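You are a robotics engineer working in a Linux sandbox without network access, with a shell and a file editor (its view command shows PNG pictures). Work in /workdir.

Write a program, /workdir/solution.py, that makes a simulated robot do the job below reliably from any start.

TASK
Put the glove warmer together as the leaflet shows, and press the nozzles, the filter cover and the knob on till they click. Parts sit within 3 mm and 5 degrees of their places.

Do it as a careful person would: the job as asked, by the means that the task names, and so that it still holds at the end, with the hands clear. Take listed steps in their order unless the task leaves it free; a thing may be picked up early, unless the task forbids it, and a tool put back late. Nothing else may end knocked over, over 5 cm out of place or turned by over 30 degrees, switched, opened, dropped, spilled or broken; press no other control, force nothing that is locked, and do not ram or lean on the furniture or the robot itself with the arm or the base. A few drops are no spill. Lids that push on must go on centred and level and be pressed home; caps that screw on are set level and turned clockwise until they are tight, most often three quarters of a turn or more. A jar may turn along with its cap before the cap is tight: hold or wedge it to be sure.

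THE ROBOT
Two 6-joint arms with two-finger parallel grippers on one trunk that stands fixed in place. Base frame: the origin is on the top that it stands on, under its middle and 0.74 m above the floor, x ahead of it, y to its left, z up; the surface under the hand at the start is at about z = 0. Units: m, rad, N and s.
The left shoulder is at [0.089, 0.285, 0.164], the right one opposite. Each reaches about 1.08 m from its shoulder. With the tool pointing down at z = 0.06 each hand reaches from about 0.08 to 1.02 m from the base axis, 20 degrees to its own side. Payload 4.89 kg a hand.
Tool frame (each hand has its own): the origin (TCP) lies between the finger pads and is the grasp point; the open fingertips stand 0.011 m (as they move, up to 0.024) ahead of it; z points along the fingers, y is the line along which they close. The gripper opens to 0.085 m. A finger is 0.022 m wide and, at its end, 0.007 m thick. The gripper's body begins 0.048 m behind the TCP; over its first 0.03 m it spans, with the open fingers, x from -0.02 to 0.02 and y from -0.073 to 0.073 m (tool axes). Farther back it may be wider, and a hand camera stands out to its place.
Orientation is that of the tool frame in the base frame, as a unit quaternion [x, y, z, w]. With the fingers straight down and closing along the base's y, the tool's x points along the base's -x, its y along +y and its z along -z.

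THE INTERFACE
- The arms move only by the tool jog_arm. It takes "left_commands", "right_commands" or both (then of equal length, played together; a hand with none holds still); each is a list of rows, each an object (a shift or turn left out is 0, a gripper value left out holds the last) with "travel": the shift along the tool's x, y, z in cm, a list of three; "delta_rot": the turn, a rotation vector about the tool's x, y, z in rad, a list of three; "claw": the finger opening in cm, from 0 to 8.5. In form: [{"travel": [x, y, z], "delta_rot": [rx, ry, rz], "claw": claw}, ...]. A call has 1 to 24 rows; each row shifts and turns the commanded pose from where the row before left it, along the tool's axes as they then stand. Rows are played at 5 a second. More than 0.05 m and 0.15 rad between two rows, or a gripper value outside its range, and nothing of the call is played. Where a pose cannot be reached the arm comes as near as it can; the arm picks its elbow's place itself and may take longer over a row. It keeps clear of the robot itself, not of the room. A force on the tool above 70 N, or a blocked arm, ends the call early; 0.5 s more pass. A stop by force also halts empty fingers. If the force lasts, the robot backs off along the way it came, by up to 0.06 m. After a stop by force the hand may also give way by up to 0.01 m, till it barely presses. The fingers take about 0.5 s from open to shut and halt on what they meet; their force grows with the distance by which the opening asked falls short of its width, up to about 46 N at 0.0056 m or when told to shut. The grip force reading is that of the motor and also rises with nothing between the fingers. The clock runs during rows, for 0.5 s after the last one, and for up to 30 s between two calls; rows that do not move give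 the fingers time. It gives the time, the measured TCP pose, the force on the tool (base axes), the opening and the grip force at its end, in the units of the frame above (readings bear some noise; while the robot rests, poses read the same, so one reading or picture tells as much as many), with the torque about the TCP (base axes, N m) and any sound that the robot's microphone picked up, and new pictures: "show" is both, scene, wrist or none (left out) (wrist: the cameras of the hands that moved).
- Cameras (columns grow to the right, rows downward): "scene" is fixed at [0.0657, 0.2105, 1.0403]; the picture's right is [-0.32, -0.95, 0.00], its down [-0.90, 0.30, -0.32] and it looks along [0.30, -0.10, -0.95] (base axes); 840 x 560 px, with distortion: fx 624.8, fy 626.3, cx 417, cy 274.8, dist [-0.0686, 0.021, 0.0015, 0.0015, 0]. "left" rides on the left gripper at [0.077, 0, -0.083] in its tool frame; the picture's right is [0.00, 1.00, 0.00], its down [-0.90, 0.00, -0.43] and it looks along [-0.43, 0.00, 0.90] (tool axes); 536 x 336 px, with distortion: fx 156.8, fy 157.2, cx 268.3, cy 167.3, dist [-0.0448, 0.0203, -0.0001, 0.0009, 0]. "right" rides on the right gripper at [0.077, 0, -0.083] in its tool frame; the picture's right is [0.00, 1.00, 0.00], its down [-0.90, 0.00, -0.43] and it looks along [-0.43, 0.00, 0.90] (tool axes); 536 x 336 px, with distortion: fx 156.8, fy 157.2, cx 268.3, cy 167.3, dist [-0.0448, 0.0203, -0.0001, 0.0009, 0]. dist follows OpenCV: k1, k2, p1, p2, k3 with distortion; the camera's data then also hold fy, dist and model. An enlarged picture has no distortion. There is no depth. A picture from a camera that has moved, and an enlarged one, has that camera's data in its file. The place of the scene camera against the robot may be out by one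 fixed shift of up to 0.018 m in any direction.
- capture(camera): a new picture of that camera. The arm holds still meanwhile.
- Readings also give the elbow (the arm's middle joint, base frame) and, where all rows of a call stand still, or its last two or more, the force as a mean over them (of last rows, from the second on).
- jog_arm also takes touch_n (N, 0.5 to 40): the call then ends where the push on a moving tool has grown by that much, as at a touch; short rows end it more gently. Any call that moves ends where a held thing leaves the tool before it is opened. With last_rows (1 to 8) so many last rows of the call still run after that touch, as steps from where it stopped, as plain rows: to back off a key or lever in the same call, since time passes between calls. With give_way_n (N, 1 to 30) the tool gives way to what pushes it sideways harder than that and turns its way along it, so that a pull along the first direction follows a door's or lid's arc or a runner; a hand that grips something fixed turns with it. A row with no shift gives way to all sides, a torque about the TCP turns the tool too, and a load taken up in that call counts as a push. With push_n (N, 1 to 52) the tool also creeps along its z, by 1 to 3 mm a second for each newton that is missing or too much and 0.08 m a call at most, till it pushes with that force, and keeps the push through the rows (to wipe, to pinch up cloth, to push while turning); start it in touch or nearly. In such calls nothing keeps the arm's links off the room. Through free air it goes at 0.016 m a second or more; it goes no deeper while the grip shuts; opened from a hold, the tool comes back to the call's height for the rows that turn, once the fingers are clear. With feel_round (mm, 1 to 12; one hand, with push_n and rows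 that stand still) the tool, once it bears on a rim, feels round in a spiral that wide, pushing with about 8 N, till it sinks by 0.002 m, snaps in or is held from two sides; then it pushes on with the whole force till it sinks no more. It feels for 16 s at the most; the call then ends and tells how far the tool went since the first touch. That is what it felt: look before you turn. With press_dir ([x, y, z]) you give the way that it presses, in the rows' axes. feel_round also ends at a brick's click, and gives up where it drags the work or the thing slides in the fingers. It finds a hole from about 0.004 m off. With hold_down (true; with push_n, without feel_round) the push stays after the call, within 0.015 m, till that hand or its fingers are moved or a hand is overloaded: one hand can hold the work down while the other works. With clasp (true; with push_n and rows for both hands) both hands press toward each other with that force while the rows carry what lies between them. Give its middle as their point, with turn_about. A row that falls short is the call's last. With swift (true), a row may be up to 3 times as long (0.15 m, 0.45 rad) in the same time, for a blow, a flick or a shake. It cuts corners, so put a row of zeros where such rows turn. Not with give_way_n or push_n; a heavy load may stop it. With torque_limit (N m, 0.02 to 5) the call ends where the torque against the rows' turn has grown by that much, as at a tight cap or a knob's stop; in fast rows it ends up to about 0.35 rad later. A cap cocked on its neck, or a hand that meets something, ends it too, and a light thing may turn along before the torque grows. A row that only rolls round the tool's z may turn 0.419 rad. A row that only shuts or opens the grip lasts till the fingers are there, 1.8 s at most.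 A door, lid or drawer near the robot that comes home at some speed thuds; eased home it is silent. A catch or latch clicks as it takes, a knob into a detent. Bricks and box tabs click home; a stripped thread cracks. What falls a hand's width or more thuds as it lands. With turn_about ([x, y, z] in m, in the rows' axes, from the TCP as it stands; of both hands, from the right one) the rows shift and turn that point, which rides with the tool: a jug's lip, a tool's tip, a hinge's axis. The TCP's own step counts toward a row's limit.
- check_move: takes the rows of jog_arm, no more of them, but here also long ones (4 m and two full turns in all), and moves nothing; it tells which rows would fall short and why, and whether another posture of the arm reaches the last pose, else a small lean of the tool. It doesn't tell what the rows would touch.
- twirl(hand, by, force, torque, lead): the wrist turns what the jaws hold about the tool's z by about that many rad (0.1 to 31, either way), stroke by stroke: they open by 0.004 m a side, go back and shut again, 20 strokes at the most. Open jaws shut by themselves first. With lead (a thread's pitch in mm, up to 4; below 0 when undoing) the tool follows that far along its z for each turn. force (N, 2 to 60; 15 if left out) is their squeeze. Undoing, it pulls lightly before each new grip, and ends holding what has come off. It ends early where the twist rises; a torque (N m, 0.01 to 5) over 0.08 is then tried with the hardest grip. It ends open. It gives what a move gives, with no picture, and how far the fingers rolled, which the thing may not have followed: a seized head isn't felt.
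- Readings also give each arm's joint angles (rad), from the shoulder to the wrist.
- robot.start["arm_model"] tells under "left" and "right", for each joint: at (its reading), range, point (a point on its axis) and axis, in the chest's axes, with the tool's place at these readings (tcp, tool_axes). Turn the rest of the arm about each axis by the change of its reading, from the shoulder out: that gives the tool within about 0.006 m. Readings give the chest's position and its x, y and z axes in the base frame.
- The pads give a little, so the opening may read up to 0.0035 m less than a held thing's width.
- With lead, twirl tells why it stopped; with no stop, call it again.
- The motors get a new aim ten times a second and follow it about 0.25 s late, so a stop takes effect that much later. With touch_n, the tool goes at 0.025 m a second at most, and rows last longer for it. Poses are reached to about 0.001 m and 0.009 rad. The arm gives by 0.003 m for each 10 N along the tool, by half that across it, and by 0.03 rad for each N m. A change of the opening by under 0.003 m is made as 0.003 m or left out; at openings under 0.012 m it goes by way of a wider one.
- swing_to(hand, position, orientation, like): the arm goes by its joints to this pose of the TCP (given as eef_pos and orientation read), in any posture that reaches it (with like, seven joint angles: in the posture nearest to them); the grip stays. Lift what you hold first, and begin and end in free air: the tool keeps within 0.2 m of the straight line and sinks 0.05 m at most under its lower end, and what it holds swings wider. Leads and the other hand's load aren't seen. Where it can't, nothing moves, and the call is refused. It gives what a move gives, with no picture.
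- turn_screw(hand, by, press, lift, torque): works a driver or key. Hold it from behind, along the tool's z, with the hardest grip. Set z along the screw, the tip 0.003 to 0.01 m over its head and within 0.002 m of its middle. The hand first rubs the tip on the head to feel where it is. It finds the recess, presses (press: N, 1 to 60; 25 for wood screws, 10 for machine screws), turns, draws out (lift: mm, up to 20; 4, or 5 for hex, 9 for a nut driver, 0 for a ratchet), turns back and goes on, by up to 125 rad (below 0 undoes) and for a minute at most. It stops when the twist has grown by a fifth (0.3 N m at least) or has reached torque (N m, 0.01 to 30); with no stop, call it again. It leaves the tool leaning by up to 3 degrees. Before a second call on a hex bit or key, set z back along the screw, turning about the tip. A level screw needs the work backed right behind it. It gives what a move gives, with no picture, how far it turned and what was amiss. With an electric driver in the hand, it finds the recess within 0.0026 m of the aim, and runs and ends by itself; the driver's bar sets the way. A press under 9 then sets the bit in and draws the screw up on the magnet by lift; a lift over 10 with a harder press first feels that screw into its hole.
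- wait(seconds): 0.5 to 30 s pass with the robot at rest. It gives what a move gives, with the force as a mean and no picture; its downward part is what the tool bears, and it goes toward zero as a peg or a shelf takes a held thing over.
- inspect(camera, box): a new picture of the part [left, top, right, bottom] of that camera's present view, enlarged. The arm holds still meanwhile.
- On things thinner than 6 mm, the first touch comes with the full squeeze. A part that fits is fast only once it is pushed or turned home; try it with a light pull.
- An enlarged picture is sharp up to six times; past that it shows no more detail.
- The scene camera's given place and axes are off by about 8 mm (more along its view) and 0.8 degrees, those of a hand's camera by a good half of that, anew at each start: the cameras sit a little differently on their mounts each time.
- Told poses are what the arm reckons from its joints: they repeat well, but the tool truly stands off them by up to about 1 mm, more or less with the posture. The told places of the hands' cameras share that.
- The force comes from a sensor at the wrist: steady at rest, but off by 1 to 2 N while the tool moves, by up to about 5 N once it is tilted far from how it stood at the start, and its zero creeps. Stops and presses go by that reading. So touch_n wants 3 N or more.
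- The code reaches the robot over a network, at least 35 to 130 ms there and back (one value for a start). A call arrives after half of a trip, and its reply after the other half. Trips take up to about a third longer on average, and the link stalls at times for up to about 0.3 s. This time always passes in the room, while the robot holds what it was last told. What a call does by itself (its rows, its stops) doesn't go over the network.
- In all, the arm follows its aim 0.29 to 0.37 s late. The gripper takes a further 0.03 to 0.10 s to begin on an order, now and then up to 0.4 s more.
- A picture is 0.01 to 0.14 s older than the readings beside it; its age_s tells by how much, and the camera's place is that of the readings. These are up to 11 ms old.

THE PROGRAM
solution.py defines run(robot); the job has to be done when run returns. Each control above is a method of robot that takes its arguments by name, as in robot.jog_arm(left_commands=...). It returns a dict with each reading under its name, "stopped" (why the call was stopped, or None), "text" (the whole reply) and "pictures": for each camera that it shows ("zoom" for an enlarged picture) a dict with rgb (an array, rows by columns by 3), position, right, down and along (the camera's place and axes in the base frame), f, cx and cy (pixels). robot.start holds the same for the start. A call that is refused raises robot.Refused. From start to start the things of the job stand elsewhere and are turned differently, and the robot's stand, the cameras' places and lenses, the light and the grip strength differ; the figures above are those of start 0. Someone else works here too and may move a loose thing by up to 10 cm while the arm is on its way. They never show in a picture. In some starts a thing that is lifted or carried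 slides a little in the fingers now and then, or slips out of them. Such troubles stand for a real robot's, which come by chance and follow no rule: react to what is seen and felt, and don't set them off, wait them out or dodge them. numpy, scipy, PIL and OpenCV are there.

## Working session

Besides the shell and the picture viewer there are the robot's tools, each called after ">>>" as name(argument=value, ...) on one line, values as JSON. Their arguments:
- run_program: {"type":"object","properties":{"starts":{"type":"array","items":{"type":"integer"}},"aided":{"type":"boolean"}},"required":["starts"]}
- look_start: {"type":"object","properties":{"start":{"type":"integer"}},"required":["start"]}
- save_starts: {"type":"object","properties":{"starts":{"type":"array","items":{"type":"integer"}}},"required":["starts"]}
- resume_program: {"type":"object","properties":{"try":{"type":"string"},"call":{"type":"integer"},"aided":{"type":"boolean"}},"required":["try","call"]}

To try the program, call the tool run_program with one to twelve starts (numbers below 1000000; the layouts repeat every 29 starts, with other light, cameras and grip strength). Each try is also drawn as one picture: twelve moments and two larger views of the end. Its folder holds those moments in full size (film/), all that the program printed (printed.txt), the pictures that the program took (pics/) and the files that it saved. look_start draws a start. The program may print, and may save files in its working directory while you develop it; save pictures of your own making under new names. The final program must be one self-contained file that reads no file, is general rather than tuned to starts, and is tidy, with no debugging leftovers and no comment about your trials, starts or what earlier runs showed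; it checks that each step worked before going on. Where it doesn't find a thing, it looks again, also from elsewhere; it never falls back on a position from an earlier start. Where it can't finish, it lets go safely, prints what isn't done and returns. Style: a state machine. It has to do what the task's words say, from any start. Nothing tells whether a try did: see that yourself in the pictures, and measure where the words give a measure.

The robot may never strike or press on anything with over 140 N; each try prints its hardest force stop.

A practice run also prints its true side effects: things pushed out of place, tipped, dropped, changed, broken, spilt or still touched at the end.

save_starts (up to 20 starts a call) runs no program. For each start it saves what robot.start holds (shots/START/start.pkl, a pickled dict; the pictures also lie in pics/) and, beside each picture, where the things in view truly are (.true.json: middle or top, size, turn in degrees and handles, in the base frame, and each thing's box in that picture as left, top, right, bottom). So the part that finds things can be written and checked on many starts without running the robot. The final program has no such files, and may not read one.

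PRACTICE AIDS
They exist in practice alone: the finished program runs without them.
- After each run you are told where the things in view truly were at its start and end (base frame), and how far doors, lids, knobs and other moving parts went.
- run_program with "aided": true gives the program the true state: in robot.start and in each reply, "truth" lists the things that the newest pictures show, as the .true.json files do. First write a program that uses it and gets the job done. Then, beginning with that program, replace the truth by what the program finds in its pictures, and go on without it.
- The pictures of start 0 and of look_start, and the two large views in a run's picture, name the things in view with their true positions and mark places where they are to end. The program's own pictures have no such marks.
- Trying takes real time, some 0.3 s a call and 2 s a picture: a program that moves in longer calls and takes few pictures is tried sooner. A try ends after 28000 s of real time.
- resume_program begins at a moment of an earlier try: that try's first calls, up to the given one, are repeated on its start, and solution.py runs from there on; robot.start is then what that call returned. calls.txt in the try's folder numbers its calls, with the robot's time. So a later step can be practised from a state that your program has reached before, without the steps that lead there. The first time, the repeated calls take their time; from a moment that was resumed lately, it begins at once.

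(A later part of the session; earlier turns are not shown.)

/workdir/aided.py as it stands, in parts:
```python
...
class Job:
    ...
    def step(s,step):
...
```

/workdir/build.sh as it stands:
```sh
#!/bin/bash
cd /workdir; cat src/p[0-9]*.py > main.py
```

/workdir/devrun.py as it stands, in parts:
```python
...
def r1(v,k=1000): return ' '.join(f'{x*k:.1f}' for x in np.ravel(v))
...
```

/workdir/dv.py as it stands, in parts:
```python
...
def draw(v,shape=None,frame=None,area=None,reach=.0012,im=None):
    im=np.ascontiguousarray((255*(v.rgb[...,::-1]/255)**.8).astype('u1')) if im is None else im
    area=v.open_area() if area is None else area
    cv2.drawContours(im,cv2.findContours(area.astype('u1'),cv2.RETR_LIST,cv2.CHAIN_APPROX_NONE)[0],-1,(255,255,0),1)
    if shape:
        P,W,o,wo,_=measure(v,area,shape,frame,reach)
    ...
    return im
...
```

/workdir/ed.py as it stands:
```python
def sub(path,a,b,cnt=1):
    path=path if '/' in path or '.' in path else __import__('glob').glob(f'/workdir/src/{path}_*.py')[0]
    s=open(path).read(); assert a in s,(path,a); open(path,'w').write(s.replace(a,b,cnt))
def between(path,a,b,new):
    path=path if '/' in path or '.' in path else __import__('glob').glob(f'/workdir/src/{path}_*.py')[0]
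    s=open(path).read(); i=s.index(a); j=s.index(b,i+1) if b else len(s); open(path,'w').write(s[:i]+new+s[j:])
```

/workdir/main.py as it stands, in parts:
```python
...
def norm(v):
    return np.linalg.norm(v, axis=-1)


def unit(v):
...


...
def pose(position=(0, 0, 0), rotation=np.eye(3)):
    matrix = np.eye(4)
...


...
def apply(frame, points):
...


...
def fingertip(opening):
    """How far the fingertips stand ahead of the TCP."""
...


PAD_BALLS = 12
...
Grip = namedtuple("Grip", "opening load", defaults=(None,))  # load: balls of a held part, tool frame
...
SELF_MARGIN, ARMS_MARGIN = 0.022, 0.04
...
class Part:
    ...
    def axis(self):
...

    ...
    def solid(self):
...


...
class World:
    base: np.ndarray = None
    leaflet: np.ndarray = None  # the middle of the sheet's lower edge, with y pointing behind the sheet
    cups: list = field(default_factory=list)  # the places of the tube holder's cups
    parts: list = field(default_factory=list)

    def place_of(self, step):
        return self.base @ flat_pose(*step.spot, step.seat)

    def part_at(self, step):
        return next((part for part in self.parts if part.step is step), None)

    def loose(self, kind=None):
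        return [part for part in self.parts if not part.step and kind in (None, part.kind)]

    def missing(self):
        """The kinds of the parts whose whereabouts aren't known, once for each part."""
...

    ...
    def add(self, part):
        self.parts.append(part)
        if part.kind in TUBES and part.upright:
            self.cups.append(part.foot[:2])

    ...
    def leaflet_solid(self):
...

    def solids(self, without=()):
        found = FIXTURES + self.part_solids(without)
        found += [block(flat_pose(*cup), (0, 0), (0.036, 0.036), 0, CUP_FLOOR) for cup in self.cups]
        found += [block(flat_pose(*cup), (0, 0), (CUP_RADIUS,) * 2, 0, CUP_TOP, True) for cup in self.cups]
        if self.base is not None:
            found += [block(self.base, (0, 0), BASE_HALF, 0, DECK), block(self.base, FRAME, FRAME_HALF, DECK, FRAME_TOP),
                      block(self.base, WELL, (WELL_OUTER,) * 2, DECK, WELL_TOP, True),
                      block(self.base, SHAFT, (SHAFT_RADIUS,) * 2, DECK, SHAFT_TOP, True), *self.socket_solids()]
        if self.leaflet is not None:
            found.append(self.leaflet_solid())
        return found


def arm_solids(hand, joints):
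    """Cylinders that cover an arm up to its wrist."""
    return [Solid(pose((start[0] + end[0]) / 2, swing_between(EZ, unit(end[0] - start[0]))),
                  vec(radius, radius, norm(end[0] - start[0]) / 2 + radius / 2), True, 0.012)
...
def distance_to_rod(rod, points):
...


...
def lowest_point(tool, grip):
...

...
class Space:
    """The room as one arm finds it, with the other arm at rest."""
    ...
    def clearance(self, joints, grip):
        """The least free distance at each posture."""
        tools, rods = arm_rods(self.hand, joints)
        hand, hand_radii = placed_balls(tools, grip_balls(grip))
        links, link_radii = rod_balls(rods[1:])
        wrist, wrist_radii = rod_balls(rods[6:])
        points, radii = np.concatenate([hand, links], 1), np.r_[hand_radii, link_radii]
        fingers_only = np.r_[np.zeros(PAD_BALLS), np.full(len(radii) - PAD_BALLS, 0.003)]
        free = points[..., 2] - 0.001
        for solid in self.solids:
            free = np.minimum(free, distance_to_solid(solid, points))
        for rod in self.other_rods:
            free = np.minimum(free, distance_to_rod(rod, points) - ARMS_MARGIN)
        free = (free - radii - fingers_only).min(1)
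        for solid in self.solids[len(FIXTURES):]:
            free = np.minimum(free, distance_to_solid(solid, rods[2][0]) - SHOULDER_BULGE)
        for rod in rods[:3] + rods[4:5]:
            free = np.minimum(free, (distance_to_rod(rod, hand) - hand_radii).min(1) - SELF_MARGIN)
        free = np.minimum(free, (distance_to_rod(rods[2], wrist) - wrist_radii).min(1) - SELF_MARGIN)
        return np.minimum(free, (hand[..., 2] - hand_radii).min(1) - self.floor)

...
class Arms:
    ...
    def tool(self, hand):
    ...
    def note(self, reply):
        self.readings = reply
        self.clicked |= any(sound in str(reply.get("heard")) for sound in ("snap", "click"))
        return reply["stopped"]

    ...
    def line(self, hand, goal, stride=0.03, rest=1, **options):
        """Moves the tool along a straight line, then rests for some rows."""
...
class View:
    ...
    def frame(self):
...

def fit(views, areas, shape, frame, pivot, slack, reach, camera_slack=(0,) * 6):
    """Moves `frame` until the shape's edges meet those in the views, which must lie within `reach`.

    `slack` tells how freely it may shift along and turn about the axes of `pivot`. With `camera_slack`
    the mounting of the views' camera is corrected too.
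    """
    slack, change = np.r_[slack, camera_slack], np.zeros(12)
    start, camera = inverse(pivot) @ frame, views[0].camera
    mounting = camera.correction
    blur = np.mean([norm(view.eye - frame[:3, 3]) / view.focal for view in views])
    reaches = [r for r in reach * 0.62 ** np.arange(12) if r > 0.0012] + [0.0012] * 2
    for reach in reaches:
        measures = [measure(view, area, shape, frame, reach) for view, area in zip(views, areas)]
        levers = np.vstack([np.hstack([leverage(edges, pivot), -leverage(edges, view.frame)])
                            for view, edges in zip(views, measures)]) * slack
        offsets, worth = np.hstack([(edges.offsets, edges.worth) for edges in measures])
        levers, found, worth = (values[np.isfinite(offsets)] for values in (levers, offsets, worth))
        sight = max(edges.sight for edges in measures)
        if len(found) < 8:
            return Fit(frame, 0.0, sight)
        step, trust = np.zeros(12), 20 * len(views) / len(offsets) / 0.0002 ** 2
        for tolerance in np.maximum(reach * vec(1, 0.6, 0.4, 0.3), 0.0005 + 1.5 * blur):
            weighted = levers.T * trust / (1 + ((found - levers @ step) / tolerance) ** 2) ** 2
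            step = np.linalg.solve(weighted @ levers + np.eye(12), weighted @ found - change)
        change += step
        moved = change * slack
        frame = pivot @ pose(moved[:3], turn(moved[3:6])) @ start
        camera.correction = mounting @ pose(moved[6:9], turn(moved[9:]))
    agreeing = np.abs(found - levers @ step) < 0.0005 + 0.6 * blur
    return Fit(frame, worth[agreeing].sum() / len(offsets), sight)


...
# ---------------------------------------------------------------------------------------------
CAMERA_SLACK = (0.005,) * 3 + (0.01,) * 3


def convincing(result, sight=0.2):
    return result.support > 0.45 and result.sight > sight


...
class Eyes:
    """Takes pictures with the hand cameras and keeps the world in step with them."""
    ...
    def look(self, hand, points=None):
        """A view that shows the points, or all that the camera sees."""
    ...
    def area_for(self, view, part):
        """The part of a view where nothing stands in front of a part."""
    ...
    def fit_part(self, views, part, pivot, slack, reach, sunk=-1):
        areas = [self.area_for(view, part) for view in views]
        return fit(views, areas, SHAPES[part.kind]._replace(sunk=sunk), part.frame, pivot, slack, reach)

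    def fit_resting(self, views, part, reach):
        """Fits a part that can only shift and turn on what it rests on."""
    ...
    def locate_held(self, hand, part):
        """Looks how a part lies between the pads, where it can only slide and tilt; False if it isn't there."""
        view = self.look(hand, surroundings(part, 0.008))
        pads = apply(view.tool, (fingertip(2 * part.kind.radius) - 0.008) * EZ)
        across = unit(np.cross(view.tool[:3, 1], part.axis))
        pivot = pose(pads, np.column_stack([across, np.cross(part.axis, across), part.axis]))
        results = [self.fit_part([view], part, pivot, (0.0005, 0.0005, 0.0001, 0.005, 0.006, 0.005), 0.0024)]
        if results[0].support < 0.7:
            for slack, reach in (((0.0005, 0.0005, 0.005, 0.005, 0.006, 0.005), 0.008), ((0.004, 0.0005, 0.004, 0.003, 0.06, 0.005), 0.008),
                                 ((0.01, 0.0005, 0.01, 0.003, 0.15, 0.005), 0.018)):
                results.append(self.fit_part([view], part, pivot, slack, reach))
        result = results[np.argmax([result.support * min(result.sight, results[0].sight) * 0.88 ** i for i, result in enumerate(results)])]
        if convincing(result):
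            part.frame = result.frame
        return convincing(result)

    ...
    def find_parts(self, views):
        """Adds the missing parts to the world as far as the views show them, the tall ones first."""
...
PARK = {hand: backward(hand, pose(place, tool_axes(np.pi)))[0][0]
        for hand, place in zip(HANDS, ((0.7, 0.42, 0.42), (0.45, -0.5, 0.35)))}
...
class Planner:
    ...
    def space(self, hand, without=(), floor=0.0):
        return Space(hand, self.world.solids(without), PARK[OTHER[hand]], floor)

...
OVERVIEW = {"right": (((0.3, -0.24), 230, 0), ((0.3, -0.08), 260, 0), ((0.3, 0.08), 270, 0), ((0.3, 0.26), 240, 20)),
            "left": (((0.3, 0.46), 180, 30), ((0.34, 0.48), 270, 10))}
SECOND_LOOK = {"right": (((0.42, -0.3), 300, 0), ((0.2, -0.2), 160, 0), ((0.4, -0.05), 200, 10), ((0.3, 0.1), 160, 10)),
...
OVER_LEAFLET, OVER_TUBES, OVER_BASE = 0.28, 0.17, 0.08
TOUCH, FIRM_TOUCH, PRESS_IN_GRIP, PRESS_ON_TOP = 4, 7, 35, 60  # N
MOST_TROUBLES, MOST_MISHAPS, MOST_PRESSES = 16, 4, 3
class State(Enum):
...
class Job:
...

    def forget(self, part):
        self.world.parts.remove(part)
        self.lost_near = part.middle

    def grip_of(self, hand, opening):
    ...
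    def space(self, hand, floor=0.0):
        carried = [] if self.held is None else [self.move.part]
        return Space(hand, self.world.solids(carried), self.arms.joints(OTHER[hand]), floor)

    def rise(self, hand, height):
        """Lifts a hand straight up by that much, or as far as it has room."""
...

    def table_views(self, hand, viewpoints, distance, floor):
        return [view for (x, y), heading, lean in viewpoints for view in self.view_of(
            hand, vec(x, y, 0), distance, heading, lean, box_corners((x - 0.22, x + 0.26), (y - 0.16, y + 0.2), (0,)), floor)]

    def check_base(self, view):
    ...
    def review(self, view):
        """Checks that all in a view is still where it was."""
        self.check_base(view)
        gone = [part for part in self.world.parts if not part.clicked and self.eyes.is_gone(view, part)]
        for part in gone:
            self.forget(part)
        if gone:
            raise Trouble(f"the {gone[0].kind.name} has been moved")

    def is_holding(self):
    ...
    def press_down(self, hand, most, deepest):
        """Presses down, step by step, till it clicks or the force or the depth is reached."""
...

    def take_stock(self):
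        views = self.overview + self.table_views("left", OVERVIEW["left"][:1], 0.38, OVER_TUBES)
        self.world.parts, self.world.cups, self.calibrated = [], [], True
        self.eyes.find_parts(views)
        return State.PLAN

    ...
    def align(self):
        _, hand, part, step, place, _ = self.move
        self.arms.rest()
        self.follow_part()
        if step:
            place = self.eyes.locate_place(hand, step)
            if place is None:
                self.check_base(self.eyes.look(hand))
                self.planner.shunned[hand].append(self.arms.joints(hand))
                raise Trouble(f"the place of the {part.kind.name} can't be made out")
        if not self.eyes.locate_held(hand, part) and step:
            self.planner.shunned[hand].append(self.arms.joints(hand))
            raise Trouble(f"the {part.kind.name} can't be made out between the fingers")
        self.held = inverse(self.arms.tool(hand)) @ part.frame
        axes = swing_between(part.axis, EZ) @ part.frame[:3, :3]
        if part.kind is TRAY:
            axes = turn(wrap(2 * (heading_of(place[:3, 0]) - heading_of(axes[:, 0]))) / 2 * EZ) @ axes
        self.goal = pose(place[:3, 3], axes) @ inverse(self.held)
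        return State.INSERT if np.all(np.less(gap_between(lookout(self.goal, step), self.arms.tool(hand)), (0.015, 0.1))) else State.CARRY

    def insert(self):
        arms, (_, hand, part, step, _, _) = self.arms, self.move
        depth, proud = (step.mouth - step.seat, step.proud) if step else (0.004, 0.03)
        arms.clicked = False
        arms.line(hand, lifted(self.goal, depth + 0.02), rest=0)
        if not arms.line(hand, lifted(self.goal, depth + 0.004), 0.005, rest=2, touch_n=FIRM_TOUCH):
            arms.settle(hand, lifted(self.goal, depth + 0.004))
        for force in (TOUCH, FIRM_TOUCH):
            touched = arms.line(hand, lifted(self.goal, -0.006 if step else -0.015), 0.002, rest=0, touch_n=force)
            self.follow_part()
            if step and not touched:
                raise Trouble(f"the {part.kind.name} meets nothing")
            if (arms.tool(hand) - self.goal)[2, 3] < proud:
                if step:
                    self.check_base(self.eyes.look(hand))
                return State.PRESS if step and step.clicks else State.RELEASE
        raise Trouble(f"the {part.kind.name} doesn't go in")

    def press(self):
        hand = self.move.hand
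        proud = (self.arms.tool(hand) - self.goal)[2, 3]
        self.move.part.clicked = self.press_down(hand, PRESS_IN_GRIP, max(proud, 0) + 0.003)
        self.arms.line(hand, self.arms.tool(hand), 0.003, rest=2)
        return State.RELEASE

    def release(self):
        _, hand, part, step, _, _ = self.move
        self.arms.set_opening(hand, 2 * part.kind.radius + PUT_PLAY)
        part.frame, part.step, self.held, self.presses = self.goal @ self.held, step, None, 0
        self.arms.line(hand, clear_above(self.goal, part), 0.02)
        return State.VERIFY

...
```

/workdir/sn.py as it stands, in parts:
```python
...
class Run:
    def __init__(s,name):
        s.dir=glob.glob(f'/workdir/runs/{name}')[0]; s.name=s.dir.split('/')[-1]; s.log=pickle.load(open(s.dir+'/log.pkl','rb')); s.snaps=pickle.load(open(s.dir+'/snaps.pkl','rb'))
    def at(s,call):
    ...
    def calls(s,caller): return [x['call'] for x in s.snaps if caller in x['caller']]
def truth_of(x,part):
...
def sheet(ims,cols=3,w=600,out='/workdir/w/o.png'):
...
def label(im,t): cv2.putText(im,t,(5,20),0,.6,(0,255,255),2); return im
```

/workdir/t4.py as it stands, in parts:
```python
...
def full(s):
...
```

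```bash
cd /workdir; cat > w/a8.py <<'E'
import sys; sys.path.insert(0,'/workdir')
from sn import *
R=Run(sys.argv[1]); cs=R.calls('survey')+R.calls('take_stock'); cs=[x['call'] for x in R.snaps if x['call']<60 and ('table_views' in x['caller'])]
last=R.at(R.snaps[[x['call'] for x in R.snaps].index(cs[-1])+1]['call']); ims=[]
for c in cs:
    x=R.at(c); x.view.camera.correction=next(s['corr'] for s in R.snaps[::-1] if s['hand']==x.hand); im=None
    for p in last.world.parts: im=draw(x.view,SHAPES[p.kind]._replace(sunk=CUP_TOP if p.kind in TUBES else -1),p.frame,last.eyes.area_for(x.view,p),im=im) if p.kind in TUBES or p.kind is TRAY else im
    ims.append(label(im,str(c)))
sheet(ims,2,800)
E
python3 w/a8.py 020_start34
```

```text
(no output)
```

View /workdir/w/o.png

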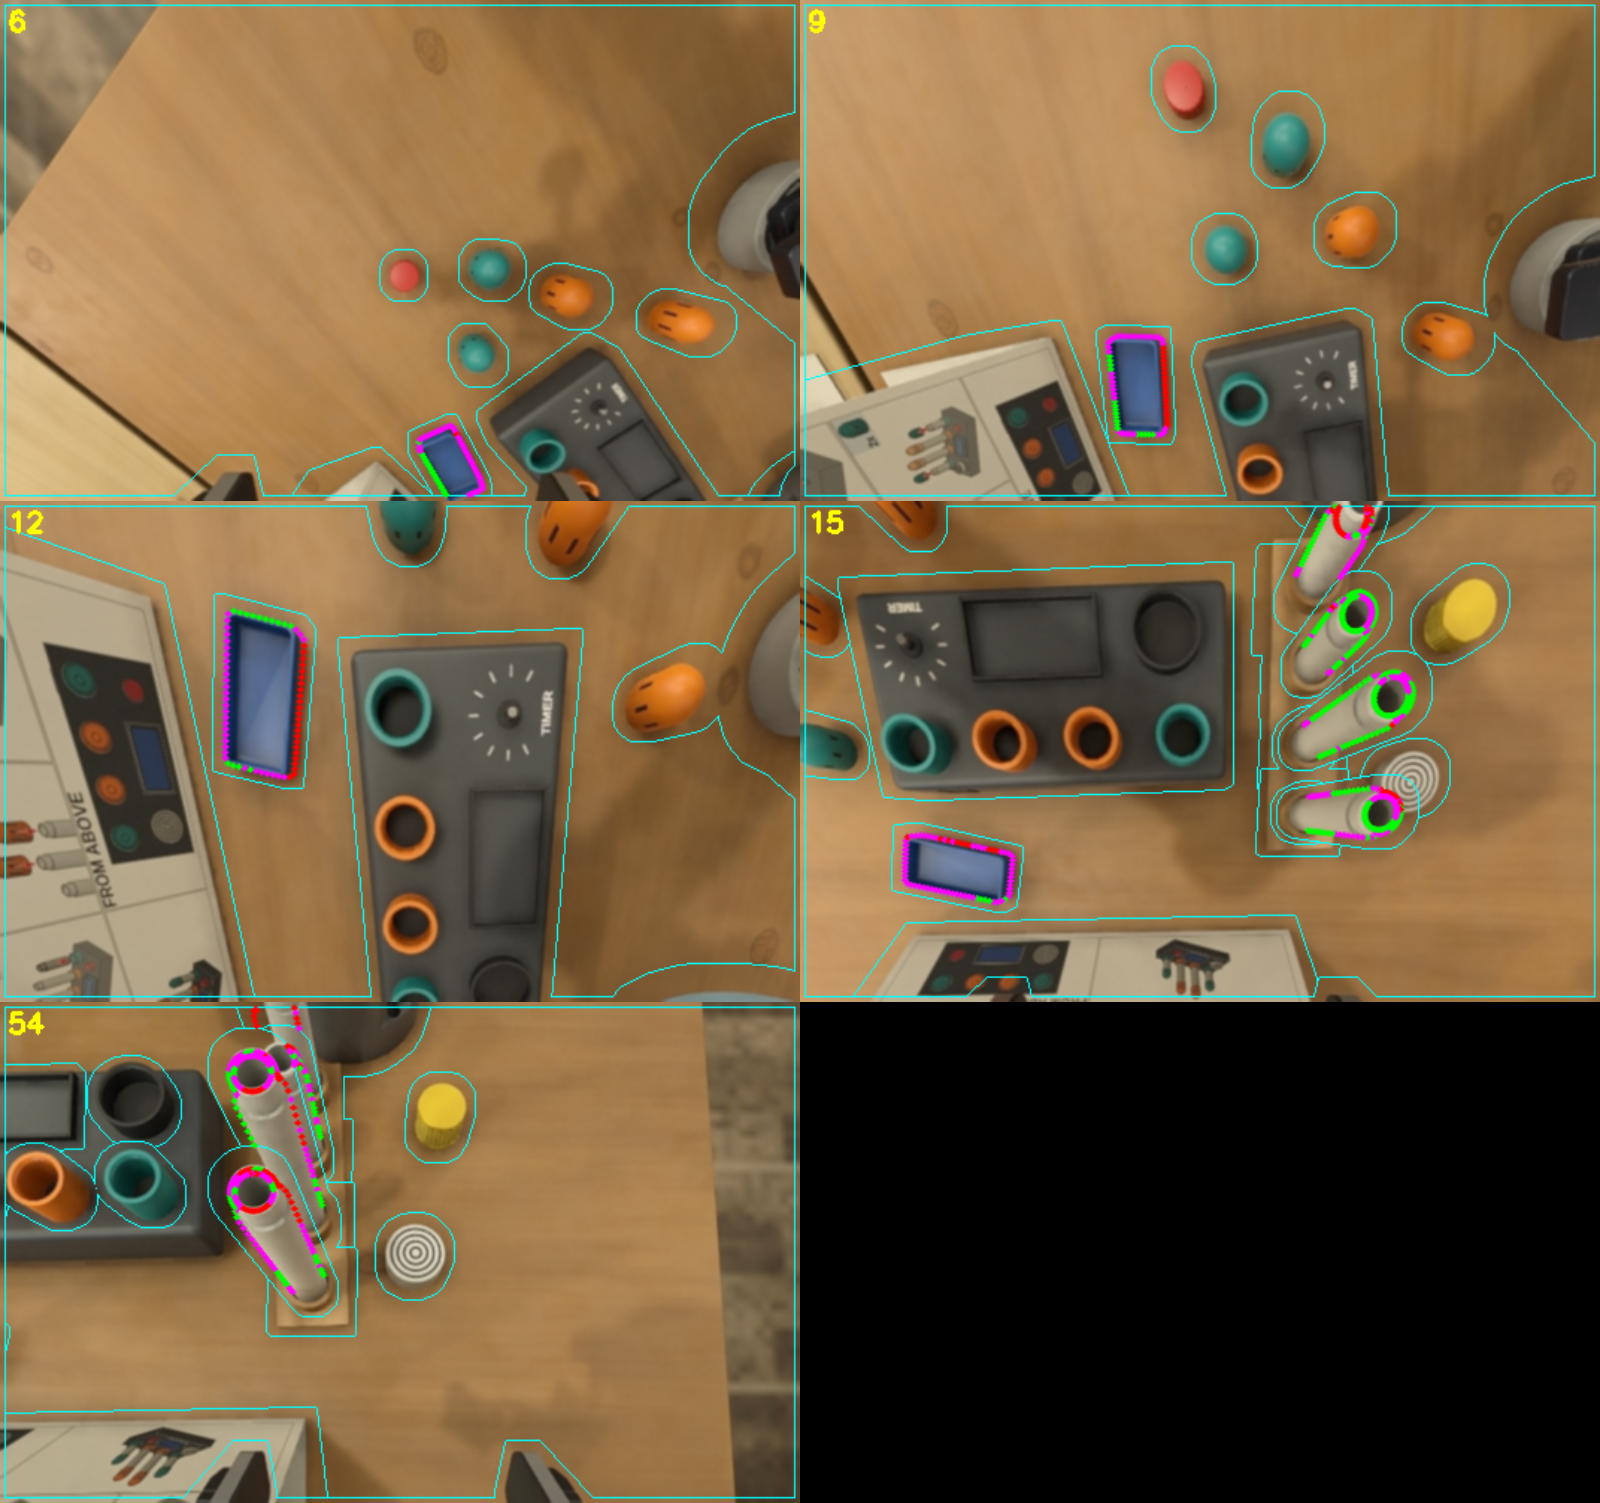

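```bash
cd /workdir; cat > w/a9.py <<'E'
import sys; sys.path.insert(0,'/workdir')
from sn import *
from multiprocessing import Pool
def one(name):
    R=Run(name); out=[]
    for c in R.calls('locate_held'):
        x=R.at(c); p=x.part; v=x.view; t=truth_of(x,p)
        if not t: continue
        pads = apply(v.tool, (fingertip(2 * p.kind.radius) - 0.008) * EZ)
        across = unit(np.cross(v.tool[:3, 1], p.axis))
        pivot = pose(pads, np.column_stack([across, np.cross(p.axis, across), p.axis]))
        s=f'{name[4:]} {c} {p.kind.name[:8]:8} prior {r1(pivot[:3,:3].T@(p.middle-t["centre"])):15} tilt {t["tilt"]} |'; F=[]
        for slack,reach in (((0.0005, 0.0005, 0.0001, 0.005, 0.006, 0.005), 0.0024),((0.002, 0.0005, 0.005, 0.005, 0.025, 0.005), 0.008)):
            f=x.eyes.fit_part([v],p,pivot,slack,reach); F.append(f); q=Part(p.kind,f.frame); s+=f' {f.support:.2f}/{f.sight:.2f} d {r1(pivot[:3,:3].T@(q.middle-p.middle)):15} tilt {np.degrees(np.arccos(min(1,q.axis[2]))):.1f}|'
        d=norm(Part(p.kind,F[1].frame).middle-Part(p.kind,F[0].frame).middle)
        if d>.0012 or F[1].support>F[0].support+.04 or np.degrees(np.arccos(min(1,q.axis[2])))>2: out.append((p.kind.name,s))
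    return out
if __name__=='__main__':
    names=[d.split('/')[-1] for d in sorted(glob.glob('/workdir/runs/020*'))]
    with Pool(2) as P: res=sum(P.map(one,names),[])
    for k,s in sorted(res,key=lambda r:r[0]): print(s)
E
python3 w/a9.py
```

```text
start32 103 air filt prior 1.4 0.8 -0.3    tilt 0 | 0.91/0.76 d -0.5 -0.6 -0.0  tilt 0.2| 0.96/0.75 d -0.4 -0.7 -0.3  tilt 0.5|
start37 68 air filt prior 0.1 0.2 4.6     tilt 2 | 0.65/0.75 d -1.5 0.7 -0.1   tilt 0.5| 1.00/0.78 d -0.6 1.5 -4.8   tilt 1.5|
start32 200 drip tra prior -0.1 -0.7 0.5   tilt 0 | 0.94/0.47 d -0.2 1.2 -0.0   tilt 0.8| 0.94/0.47 d -0.3 1.3 -0.0   tilt 2.1|
start37 161 drip tra prior 1.4 0.8 4.3     tilt 1 | 0.75/0.50 d -0.3 0.0 0.0    tilt 0.6| 0.98/0.76 d 0.8 1.1 -5.1    tilt 0.5|
start37 173 drip tra prior 0.1 0.1 5.1     tilt 1 | 0.74/0.51 d -0.0 0.2 0.0    tilt 0.3| 1.00/0.75 d 0.8 1.0 -4.1    tilt 1.3|
start37 185 drip tra prior 0.1 0.8 5.1     tilt 0 | 0.93/0.50 d -0.1 0.1 -0.2   tilt 0.6| 0.96/0.76 d 1.0 0.9 -5.2    tilt 0.4|
start37 197 drip tra prior 0.0 0.9 5.0     tilt 0 | 0.90/0.50 d 0.4 0.2 -0.2    tilt 0.7| 1.00/0.75 d 1.3 0.9 -5.0    tilt 0.6|
start37 207 drip tra prior 0.8 0.9 3.9     tilt 1 | 0.75/0.50 d 1.0 0.5 -0.0    tilt 0.1| 1.00/0.76 d 1.9 -0.4 -5.0   tilt 2.3|
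start30 115 filter c prior -0.6 0.2 2.7    tilt 0 | 0.84/0.89 d -0.9 -0.7 -0.2  tilt 0.9| 1.00/0.91 d 0.5 -0.8 -2.7   tilt 1.1|
start34 96 filter c prior -1.6 -0.0 -3.8  tilt 3 | 0.21/0.90 d -0.3 0.5 -0.0   tilt 0.3| 0.97/0.90 d 2.0 -0.7 3.1    tilt 2.7|
start30 245 long tub prior -0.9 0.0 -0.2   tilt 0 | 0.80/0.80 d -0.7 -0.3 0.0   tilt 0.1| 0.72/0.81 d -1.9 -0.1 2.6   tilt 0.7|
start30 272 long tub prior -0.8 -0.2 -0.4  tilt 0 | 0.80/0.84 d -0.3 -0.4 -0.0  tilt 0.2| 0.74/0.83 d -0.9 -0.3 1.2   tilt 0.5|
start34 219 long tub prior -1.1 0.0 0.3    tilt 0 | 0.75/0.84 d -0.1 -0.4 0.0   tilt 0.2| 0.65/0.83 d -1.0 -0.4 2.7   tilt 0.4|
start36 210 long tub prior 0.7 0.7 -0.4    tilt 0 | 0.77/0.84 d -0.6 0.5 0.0    tilt 0.5| 0.46/0.81 d -0.3 0.3 4.1    tilt 1.5|
start37 258 long tub prior 0.5 0.2 4.2     tilt 1 | 0.51/0.79 d -0.1 0.4 0.0    tilt 0.3| 0.90/0.81 d 0.2 0.4 -3.9    tilt 0.7|
start40 233 long tub prior -0.4 -0.7 0.3   tilt 0 | 0.76/0.84 d -0.7 0.4 0.0    tilt 0.4| 0.45/0.82 d -0.3 0.4 5.5    tilt 1.8|
start30 348 orange n prior -0.7 -0.1 -0.9  tilt 1 | 1.00/0.56 d -0.6 0.2 0.1    tilt 0.4| 1.00/0.54 d -1.8 0.3 1.0    tilt 1.4|
start30 383 orange n prior 1.2 -0.4 -0.1   tilt 1 | 0.93/0.57 d 0.0 0.7 0.0     tilt 0.7| 0.95/0.57 d -1.2 0.8 1.0    tilt 1.7|
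start31 340 orange n prior -0.2 0.2 0.1    tilt 0 | 1.00/0.54 d 0.0 0.6 0.0     tilt 0.1| 1.00/0.54 d -0.8 0.6 0.8    tilt 1.2|
start31 377 orange n prior 1.5 -0.2 -0.3   tilt 0 | 0.85/0.57 d -0.6 -0.2 0.0   tilt 0.1| 0.82/0.56 d -1.5 -0.2 0.9   tilt 1.5|
start36 317 orange n prior 0.8 -0.4 0.3    tilt 0 | 0.95/0.54 d -0.4 -0.7 0.0   tilt 0.4| 0.97/0.54 d -1.6 -0.7 1.0   tilt 1.6|
start37 398 orange n prior 1.2 -0.1 -0.2   tilt 0 | 0.97/0.43 d 0.4 0.4 0.0     tilt 0.4| 0.97/0.43 d -0.4 0.4 1.0    tilt 0.7|
start39 298 orange n prior 1.3 -0.1 -0.0   tilt 0 | 1.00/0.57 d -0.1 0.5 0.0    tilt 0.3| 1.00/0.56 d -1.3 0.5 1.0    tilt 2.2|
start40 308 orange n prior -0.5 -0.3 0.3   tilt 0 | 0.97/0.56 d 0.2 0.4 0.1     tilt 0.3| 0.96/0.56 d -1.1 0.4 1.0    tilt 1.7|
start40 345 orange n prior -1.2 -0.1 0.0   tilt 0 | 0.98/0.57 d -0.0 0.4 0.1    tilt 0.2| 0.94/0.57 d -1.4 0.4 1.0    tilt 2.1|
start41 328 orange n prior 1.3 -0.8 -0.3   tilt 0 | 0.94/0.53 d -0.7 0.2 0.0    tilt 0.3| 0.94/0.51 d -1.6 0.2 0.8    tilt 1.0|
start42 377 orange n prior -0.6 0.2 -0.8   tilt 0 | 0.92/0.60 d 1.5 -0.2 0.1    tilt 0.4| 0.93/0.57 d -0.4 -0.2 2.4   tilt 2.4|
start32 280 short tu prior 1.3 -0.5 0.3    tilt 1 | 0.88/0.76 d -1.7 1.6 -0.1   tilt 0.6| 0.81/0.77 d -3.1 1.0 0.2    tilt 1.5|
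start36 289 short tu prior 0.2 0.2 0.3     tilt 0 | 0.76/0.79 d -0.0 0.7 -0.1   tilt 0.1| 0.51/0.79 d 0.4 0.7 -7.9    tilt 6.1|
start42 317 short tu prior -0.5 0.2 -0.2   tilt 0 | 0.67/0.86 d 1.1 0.1 -0.1    tilt 0.2| 0.50/0.83 d 1.4 0.1 -7.7    tilt 6.6|
start30 418 teal noz prior -0.3 0.3 -0.3   tilt 0 | 0.72/0.64 d 0.1 1.1 0.0     tilt 0.2| 0.72/0.62 d -1.3 1.1 1.9    tilt 2.0|
start36 390 teal noz prior 0.7 -0.0 0.3    tilt 0 | 0.85/0.61 d -0.2 -0.5 -0.1  tilt 0.6| 0.86/0.61 d -0.8 -0.5 0.3   tilt 2.2|
start36 424 teal noz prior 1.8 -0.2 0.1    tilt 0 | 0.67/0.65 d -0.4 0.4 -0.0   tilt 0.4| 0.68/0.65 d -1.3 0.5 1.0    tilt 1.9|
start39 372 teal noz prior -0.7 -0.2 -0.7  tilt 0 | 0.72/0.65 d -0.6 -0.2 0.0   tilt 0.4| 0.69/0.65 d -1.7 -0.2 1.6   tilt 1.2|
start39 419 teal noz prior 0.7 -0.6 -0.2   tilt 0 | 0.80/0.64 d -0.7 0.8 0.0    tilt 0.5| 0.82/0.64 d -1.5 0.8 1.2    tilt 1.1|
start40 381 teal noz prior 0.6 0.5 -0.1    tilt 0 | 0.62/0.67 d 0.6 -0.2 0.0    tilt 0.2| 0.60/0.67 d 0.0 -0.2 1.5    tilt 0.6|
start41 365 teal noz prior -0.2 -0.3 -0.2  tilt 0 | 0.67/0.68 d 1.0 0.8 0.1     tilt 0.4| 0.63/0.65 d -0.4 0.7 2.1    tilt 1.9|
start42 415 teal noz prior -0.8 -0.5 -0.1  tilt 0 | 0.70/0.65 d -0.0 0.5 0.0    tilt 0.2| 0.75/0.64 d -1.2 0.5 1.5    tilt 2.2|
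start42 450 teal noz prior -0.5 -0.3 -0.7  tilt 0 | 0.82/0.68 d 0.8 -0.7 0.1    tilt 1.0| 0.80/0.64 d -0.1 -0.8 1.9   tilt 0.2|
start36 131 timer kn prior 0.9 0.1 0.2     tilt 0 | 0.87/0.67 d -1.3 -0.7 -0.1  tilt 0.2| 0.91/0.67 d -0.8 -0.7 -0.8  tilt 0.5|
```

```bash
cd /workdir; cp -r src w/src_bak2; cat > w/e1.py <<'E'
import sys; sys.path.insert(0,'/workdir')
from ed import *
# motion
sub('p3','''        return reply["stopped"]''','''        return reply["stopped"] or ("the arm fell short" if "out of reach" in reply["text"] else None)''')
# self margin at the fingertips
sub('p2','''        for rod in rods[:3] + rods[4:5]:
            free = np.minimum(free, (distance_to_rod(rod, hand) - hand_radii).min(1) - SELF_MARGIN)''',
'''        wide_berth = hand_radii + 0.01 * is_pad[:len(hand_radii)] + SELF_MARGIN
        for rod in rods[:3] + rods[4:5]:
            free = np.minimum(free, (distance_to_rod(rod, hand) - wide_berth).min(1))''')
sub('p2','''        fingers_only = np.r_[np.zeros(PAD_BALLS), np.full(len(radii) - PAD_BALLS, 0.003)]
''','''        is_pad = np.arange(len(radii)) < PAD_BALLS
''')
sub('p2','''(free - radii - fingers_only)''','''(free - radii - 0.003 * ~is_pad)''')
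# ghosts
sub('p2','''    parts: list = field(default_factory=list)
''','''    parts: list = field(default_factory=list)
    lost: list = field(default_factory=list)  # where missing parts were last seen at rest
''')
sub('p2','''        self.parts.append(part)
''','''        self.parts.append(part)
        self.lost = [other for other in self.lost if other.kind in self.missing()]
''')
sub('p2','''            found.append(self.leaflet_solid())
        return found
''','''            found.append(self.leaflet_solid())
        return found

    def obstacles(self, without=()):
        """All that an arm has to keep clear of: a lost part may still be about where it was."""
        return self.solids(without) + [part.solid()._replace(margin=0.014) for part in self.lost]
''')
sub('p6','Space(hand, self.world.solids(without), PARK','Space(hand, self.world.obstacles(without), PARK')
sub('p7','Space(hand, self.world.solids(carried)','Space(hand, self.world.obstacles(carried)')
# slides
between('p5','''        results = [self.fit_part([view], part, pivot, (0.0005''','''        if convincing(result):
            part.frame = result.frame
        return convincing(result)''','''        result, best = None, -1
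        for slack, reach, odds in SLIDES:
            trial = self.fit_part([view], part, pivot, slack, reach)
            if trial.support * trial.sight ** 0.5 * odds > best:
                result, best = trial, trial.support * trial.sight ** 0.5 * odds
''')
sub('p5','''CAMERA_SLACK = (0.005,) * 3 + (0.01,) * 3
''','''CAMERA_SLACK = (0.005,) * 3 + (0.01,) * 3
# A held part hasn't slid, has slid a little or has slid far: slack and reach of the fit, and its odds.
SLIDES = (((0.0005, 0.0005, 0.0001, 0.005, 0.006, 0.005), 0.0024, 1.0),
          ((0.002, 0.0005, 0.005, 0.005, 0.025, 0.005), 0.008, 0.9),
          ((0.008, 0.0005, 0.01, 0.005, 0.12, 0.005), 0.016, 0.78))
''')
# job
sub('p7','''"left": (((0.3, 0.46), 180, 30), ((0.34, 0.48), 270, 10))}''','''"left": (((0.3, 0.46), 180, 30), ((0.28, 0.44), 90, 10))}''')
sub('p7','''self.table_views("left", OVERVIEW["left"][:1], 0.38''','''self.table_views("left", OVERVIEW["left"], 0.38''')
sub('p7','''(y - 0.16, y + 0.2), (0,)), floor)]''','''(y - 0.16, y + 0.2), (0, 0.06)), floor)]''')
sub('p7','''TOUCH, FIRM_TOUCH, PRESS_IN_GRIP, PRESS_ON_TOP = 4, 7, 35, 60  # N''','''TOUCH, FIRM_TOUCH, PUSH, PRESS_IN_GRIP, PRESS_ON_TOP = 4, 7, 14, 35, 60  # N''')
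sub('p7','''        for force in (TOUCH, FIRM_TOUCH):''','''        for force in (TOUCH, FIRM_TOUCH, PUSH):''')
sub('p7','''                if step:
                    self.check_base(self.eyes.look(hand))
                return State.PRESS if step and step.clicks else State.RELEASE''','''                if not step:
                    return State.RELEASE
                self.check_base(self.eyes.look(hand))
                return State.PRESS''')
sub('p7','''        hand = self.move.hand
        proud = (self.arms.tool(hand) - self.goal)[2, 3]
        self.move.part.clicked = self.press_down(hand, PRESS_IN_GRIP, max(proud, 0) + 0.003)
        self.arms.line(hand, self.arms.tool(hand), 0.003, rest=2)''','''        _, hand, part, step, _, _ = self.move
        proud = (self.arms.tool(hand) - self.goal)[2, 3]
        part.clicked = self.press_down(hand, PRESS_IN_GRIP if step.clicks else PUSH, max(proud, 0) + 0.003) and step.clicks
        self.arms.line(hand, self.arms.tool(hand), 0.003, rest=2)''')
sub('p7','''    def forget(self, part):
        self.world.parts.remove(part)
        self.lost_near = part.middle
''','''    def forget(self, part, dropped=False):
        self.world.parts.remove(part)
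        self.lost_near = part.middle
        if not dropped:
            self.world.lost.append(part)
''')
sub('p7','''            self.forget(part)
        if gone:
''','''            self.forget(part)
        if gone:
            self.eyes.find_parts([view])
''')
sub('p7','''            self.forget(part)
        self.rise(hand, 0.06)
''','''            self.forget(part, dropped=True)
        if lowest_point(self.arms.tool(hand), Grip(0)) < OVER_TUBES + 0.05:
            self.rise(hand, 0.06)
''')
sub('p7','''        self.forget(part)
        arms.line(hand, above, 0.02)''','''        self.forget(part, dropped=True)
        arms.line(hand, above, 0.02)''')
# finest reach by distance
sub('p4','''def fit(views, areas, shape, frame, pivot, slack, reach, camera_slack=(0,) * 6):''','''def fit(views, areas, shape, frame, pivot, slack, reach, camera_slack=(0,) * 6, doubt=0.0):''')
sub('p4','''[r for r in reach * 0.62 ** np.arange(12) if r > 0.0012] + [0.0012] * 2''','''[r for r in reach * 0.62 ** np.arange(12) if r > 0.0012 + doubt] + [0.0012 + doubt] * 2''')
sub('p4','''0.0005 + 1.5 * blur):''','''0.0005 + 1.5 * blur + doubt):''')
sub('p4','''< 0.0005 + 0.6 * blur''','''< 0.0005 + 0.6 * blur + doubt''')
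sub('p4','''    the mounting of the views' camera is corrected too.''','''    the mounting of the views' camera is corrected too. The views may disagree by `doubt`.''')
sub('p5','''part.frame, pivot, slack, reach)

    def fit_resting''','''part.frame, pivot, slack, reach,
                   doubt=VIEWS_DOUBT * (len(views) > 1))

    def fit_resting''')
sub('p5','''# A held part''','''VIEWS_DOUBT = 0.0007
# A held part''')
E
python3 w/e1.py && ./build.sh && cat > w/a10.py <<'E'
import sys; sys.path.insert(0,'/workdir')
from sn import *
from multiprocessing import Pool
def one(name):
    R=Run(name); cs=[x['call'] for x in R.snaps if 'table_views' in x['caller'] and x['call']<R.calls('approach')[0]]
    if len(cs)>6: return ''
    last=R.at(R.calls('approach')[0]); views=[]; out=name
    for c in cs:
        x=R.at(c); x.view.camera.correction=next(s['corr'] for s in R.snaps[::-1] if s['hand']==x.hand); views.append(x.view)
    T={(t['name'],tuple(t['centre'])):t for v in views for t in v.truth}.values()
    for doubt in eval(sys.argv[2]):
        M.VIEWS_DOUBT=doubt; w=last.world; w.parts=[]; w.cups=[]; e=last.eyes; res=[]; fp=Eyes.fit_part
        def f(*a): r=fp(e,*a); res.append((a[1].kind,r)); return r
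        e.fit_part=f; e.find_parts(views); s=''
        for p in w.parts:
            t=min([t for t in T if t['name'] in p.kind.name],key=lambda t:norm(t['centre']-p.middle)); r=next(r for k,r in res if r.frame is p.frame)
            s+=f' {p.kind.name[:2]}{r.support*100:.0f}/{norm((t["centre"]-p.middle)[:2])*1000:.0f}'
        false=[(r.support,k.name[:2]) for k,r in res if r.sight>.2 and not any(p.kind is k and norm(p.foot-r.frame[:3,3])<.012 for p in w.parts)]
        out+=f'\n  {doubt} {s} missing {[k.name for k in w.missing()]} false {[(round(a,2),b) for a,b in sorted(false)[::-1][:3]]}'
    return out
if __name__=='__main__':
    names=[d.split('/')[-1] for d in sorted(glob.glob(f'/workdir/runs/{sys.argv[1]}*'))]
    with Pool(2) as P: print('\n'.join(P.map(one,names)))
E
python3 w/a10.py 020 '(0,.0007,.0014)'
```

```text
020_start30
  0  lo91/1 lo96/1 sh94/1 sh87/1 or99/1 or94/1 te99/1 te97/1 ai91/1 dr60/0 fi93/1 ti91/1 missing [] false [(np.float64(0.45), 'dr'), (np.float64(0.36), 'dr'), (np.float64(0.36), 'dr')]
  0.0007  lo92/1 lo98/1 sh98/1 sh88/1 or99/1 or95/1 te100/1 te98/1 ai92/1 dr75/0 fi94/1 ti93/1 missing [] false [(np.float64(0.49), 'dr'), (np.float64(0.38), 'sh'), (np.float64(0.37), 'dr')]
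  0.0014  lo89/1 lo99/1 sh95/1 sh81/2 or99/1 or96/1 te100/1 te98/1 ai94/1 dr84/0 fi88/1 ti96/1 missing [] false [(np.float64(0.36), 'sh')]


020_start34
  0  lo87/1 lo79/1 sh94/2 sh49/15 or96/2 or95/0 te100/1 te95/1 ai92/1 dr59/1 fi88/0 ti88/1 missing [] false [(np.float64(0.7), 'lo'), (np.float64(0.41), 'dr'), (np.float64(0.39), 'lo')]
  0.0007  lo90/1 lo84/1 sh96/2 sh55/15 or97/2 or97/0 te100/1 te97/1 ai94/1 dr68/1 fi95/0 ti96/1 missing [] false [(np.float64(0.43), 'dr'), (np.float64(0.4), 'sh'), (np.float64(0.38), 'sh')]
  0.0014  lo90/1 lo79/1 sh93/2 sh64/15 or97/2 or98/0 te100/1 te97/1 ai97/1 dr76/1 fi89/0 ti99/1 missing [] false [(np.float64(0.74), 'lo'), (np.float64(0.63), 'sh'), (np.float64(0.52), 'sh')]
020_start36
  0  lo84/0 lo96/1 sh94/1 sh93/1 or90/2 or96/2 te94/2 te91/2 ai88/0 dr59/2 fi91/1 ti77/2 missing [] false [(np.float64(0.34), 'ti'), (np.float64(0.34), 'dr'), (np.float64(0.33), 'ti')]
  0.0007  lo84/0 lo98/1 sh95/1 sh95/1 or92/2 or98/2 te94/2 te93/2 ai95/0 dr67/2 fi91/1 ti91/2 missing [] false [(np.float64(0.39), 'dr'), (np.float64(0.33), 'dr'), (np.float64(0.32), 'dr')]
  0.0014  lo97/1 lo75/0 sh98/1 sh92/1 or92/2 or98/2 te94/2 te93/2 ai97/0 dr70/2 fi81/1 ti94/2 missing [] false [(np.float64(0.69), 'lo'), (np.float64(0.42), 'lo'), (np.float64(0.42), 'lo')]
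020_start37
  0  lo90/0 lo89/1 sh89/1 sh87/1 or98/1 or94/1 te100/1 te99/1 ai92/2 dr63/2 fi89/1 ti97/0 missing [] false [(np.float64(0.45), 'lo'), (np.float64(0.35), 'dr'), (np.float64(0.32), 'sh')]
  0.0007  lo98/0 lo89/1 sh96/1 sh92/1 or98/1 or96/1 te100/1 te99/1 ai97/2 dr85/2 fi96/1 ti99/0 missing [] false [(np.float64(0.45), 'lo'), (np.float64(0.36), 'sh')]
  0.0014  lo97/0 lo93/1 sh95/1 sh92/1 or98/1 or98/1 te100/1 te100/1 ai99/2 dr90/2 fi95/1 ti99/0 missing [] false [(np.float64(0.43), 'lo'), (np.float64(0.39), 'sh')]
020_start39
  0  lo96/1 lo95/0 sh95/1 sh85/1 or94/2 or96/1 te90/2 te98/1 ai92/1 dr54/3 fi93/1 ti92/2 missing [] false [(np.float64(0.57), 'lo'), (np.float64(0.49), 'lo'), (np.float64(0.44), 'dr')]
  0.0007  lo98/1 lo96/0 sh96/1 sh87/1 or94/2 or97/1 te95/2 te99/1 ai95/1 dr74/3 fi95/1 ti98/2 missing [] false [(np.float64(0.6), 'lo'), (np.float64(0.49), 'lo'), (np.float64(0.47), 'dr')]
  0.0014  lo96/1 lo94/0 sh98/1 sh79/1 or95/2 or98/1 te95/2 te99/1 ai97/1 dr82/3 fi97/1 ti99/2 missing [] false [(np.float64(0.64), 'lo'), (np.float64(0.49), 'lo'), (np.float64(0.45), 'sh')]
020_start40
  0  lo94/1 lo94/1 sh95/1 sh94/2 or94/1 or88/0 te97/0 te94/1 ai88/2 dr52/2 fi83/2 ti90/1 missing [] false [(np.float64(0.38), 'sh'), (np.float64(0.31), 'dr'), (np.float64(0.29), 'dr')]
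  0.0007  lo96/1 lo96/1 sh97/1 sh96/2 or96/1 or93/0 te98/0 te97/1 ai91/2 dr59/2 fi85/2 ti93/1 missing [] false [(np.float64(0.4), 'sh'), (np.float64(0.34), 'dr'), (np.float64(0.3), 'dr')]
  0.0014  lo96/1 lo93/1 sh95/1 sh94/2 or97/1 or94/0 te98/0 te97/1 ai94/2 dr69/1 fi96/2 ti95/1 missing [] false [(np.float64(0.41), 'sh'), (np.float64(0.36), 'dr'), (np.float64(0.32), 'dr')]
020_start41
  0  lo98/1 lo95/1 sh94/1 sh89/1 or89/1 or81/1 te99/0 te97/0 ai87/0 dr61/1 fi85/0 ti93/0 missing [] false [(np.float64(0.35), 'sh'), (np.float64(0.35), 'dr'), (np.float64(0.35), 'dr')]
  0.0007  lo100/1 lo96/1 sh97/1 sh90/1 or93/1 or82/1 te100/0 te97/0 ai89/0 dr88/0 fi87/0 ti96/0 missing [] false [(np.float64(0.38), 'sh'), (np.float64(0.27), 'lo'), (0.0, 'sh')]
  0.0014  lo99/1 lo94/1 sh97/1 sh82/1 or95/1 or84/1 te100/0 te97/0 ai92/0 dr92/0 fi81/1 ti97/0 missing [] false [(np.float64(0.38), 'sh'), (np.float64(0.29), 'lo'), (0.0, 'sh')]
020_start42
  0  lo97/1 lo97/1 sh93/2 sh95/1 or92/2 or94/2 te99/1 te100/2 ai79/7 dr62/2 fi92/1 ti94/2 missing [] false [(np.float64(0.36), 'dr'), (np.float64(0.35), 'dr'), (np.float64(0.35), 'dr')]
  0.0007  lo98/1 lo99/1 sh94/2 sh99/1 or96/2 or97/2 te100/1 te100/2 ai85/7 dr90/2 fi94/1 ti97/2 missing [] false []
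  0.0014  lo98/2 lo100/0 sh99/2 sh99/1 or99/2 or100/2 te100/1 te100/2 ai91/7 dr100/2 fi86/1 ti99/2 missing [] false []
```

```bash
cd /workdir; python3 - <<'E'
from ed import *
sub('p5','VIEWS_DOUBT = 0.0007','VIEWS_DOUBT = 0.001  # m by which pictures from afar may disagree')
E
./build.sh; cat t4.py; grep -n "true.json\|def start_things" -r t1.py | head -3; ls shots | head -40 | tr '\n' ' '
```

```text
from t1 import *
import sys
def full(s):
    w=world_of(start_things(s))
    if w.leaflet is None: w.leaflet=flat_pose(.47,.15,0,-np.pi/2)
    return w
for s in map(int,sys.argv[1:]):
    w=full(s); P=Planner(w); out=''; t=time.time()
    for st in STEPS:
        if not any(p.kind is st.kind and not p.step for p in w.parts): out+=' --'; w.parts.append(Part(st.kind,w.place_of(st),st)); continue
        for n in range(3):
            m=P.move_for(st)
            if m is None: out+=f' NONE({st.kind.name})'; w.parts.remove([p for p in w.parts if p.kind is st.kind and not p.step][0]); w.parts.append(Part(st.kind,w.place_of(st),st)); break
            out+=f' {m.hand[0]}{np.degrees(np.arcsin(m.pick[2,0])):.0f}/{m.cost:.1f}'+('' if m.step else f'[aside {m.part.kind.name} {m.place[:2,3].round(2)}]')
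            m.part.frame=m.place; m.part.step=m.step
            if m.step: break
    print(s,out,round(time.time()-t,1),flush=True)
17:def start_things(s):
20:        for t in json.load(open(f'/workdir/shots/{s}/pics/000_{c}.true.json'))['things']:
0 1 10 11 12 13 14 15 16 17 18 19 2 20 21 22 23 24 25 26 27 28 3 4 5 6 7 8 9 
```

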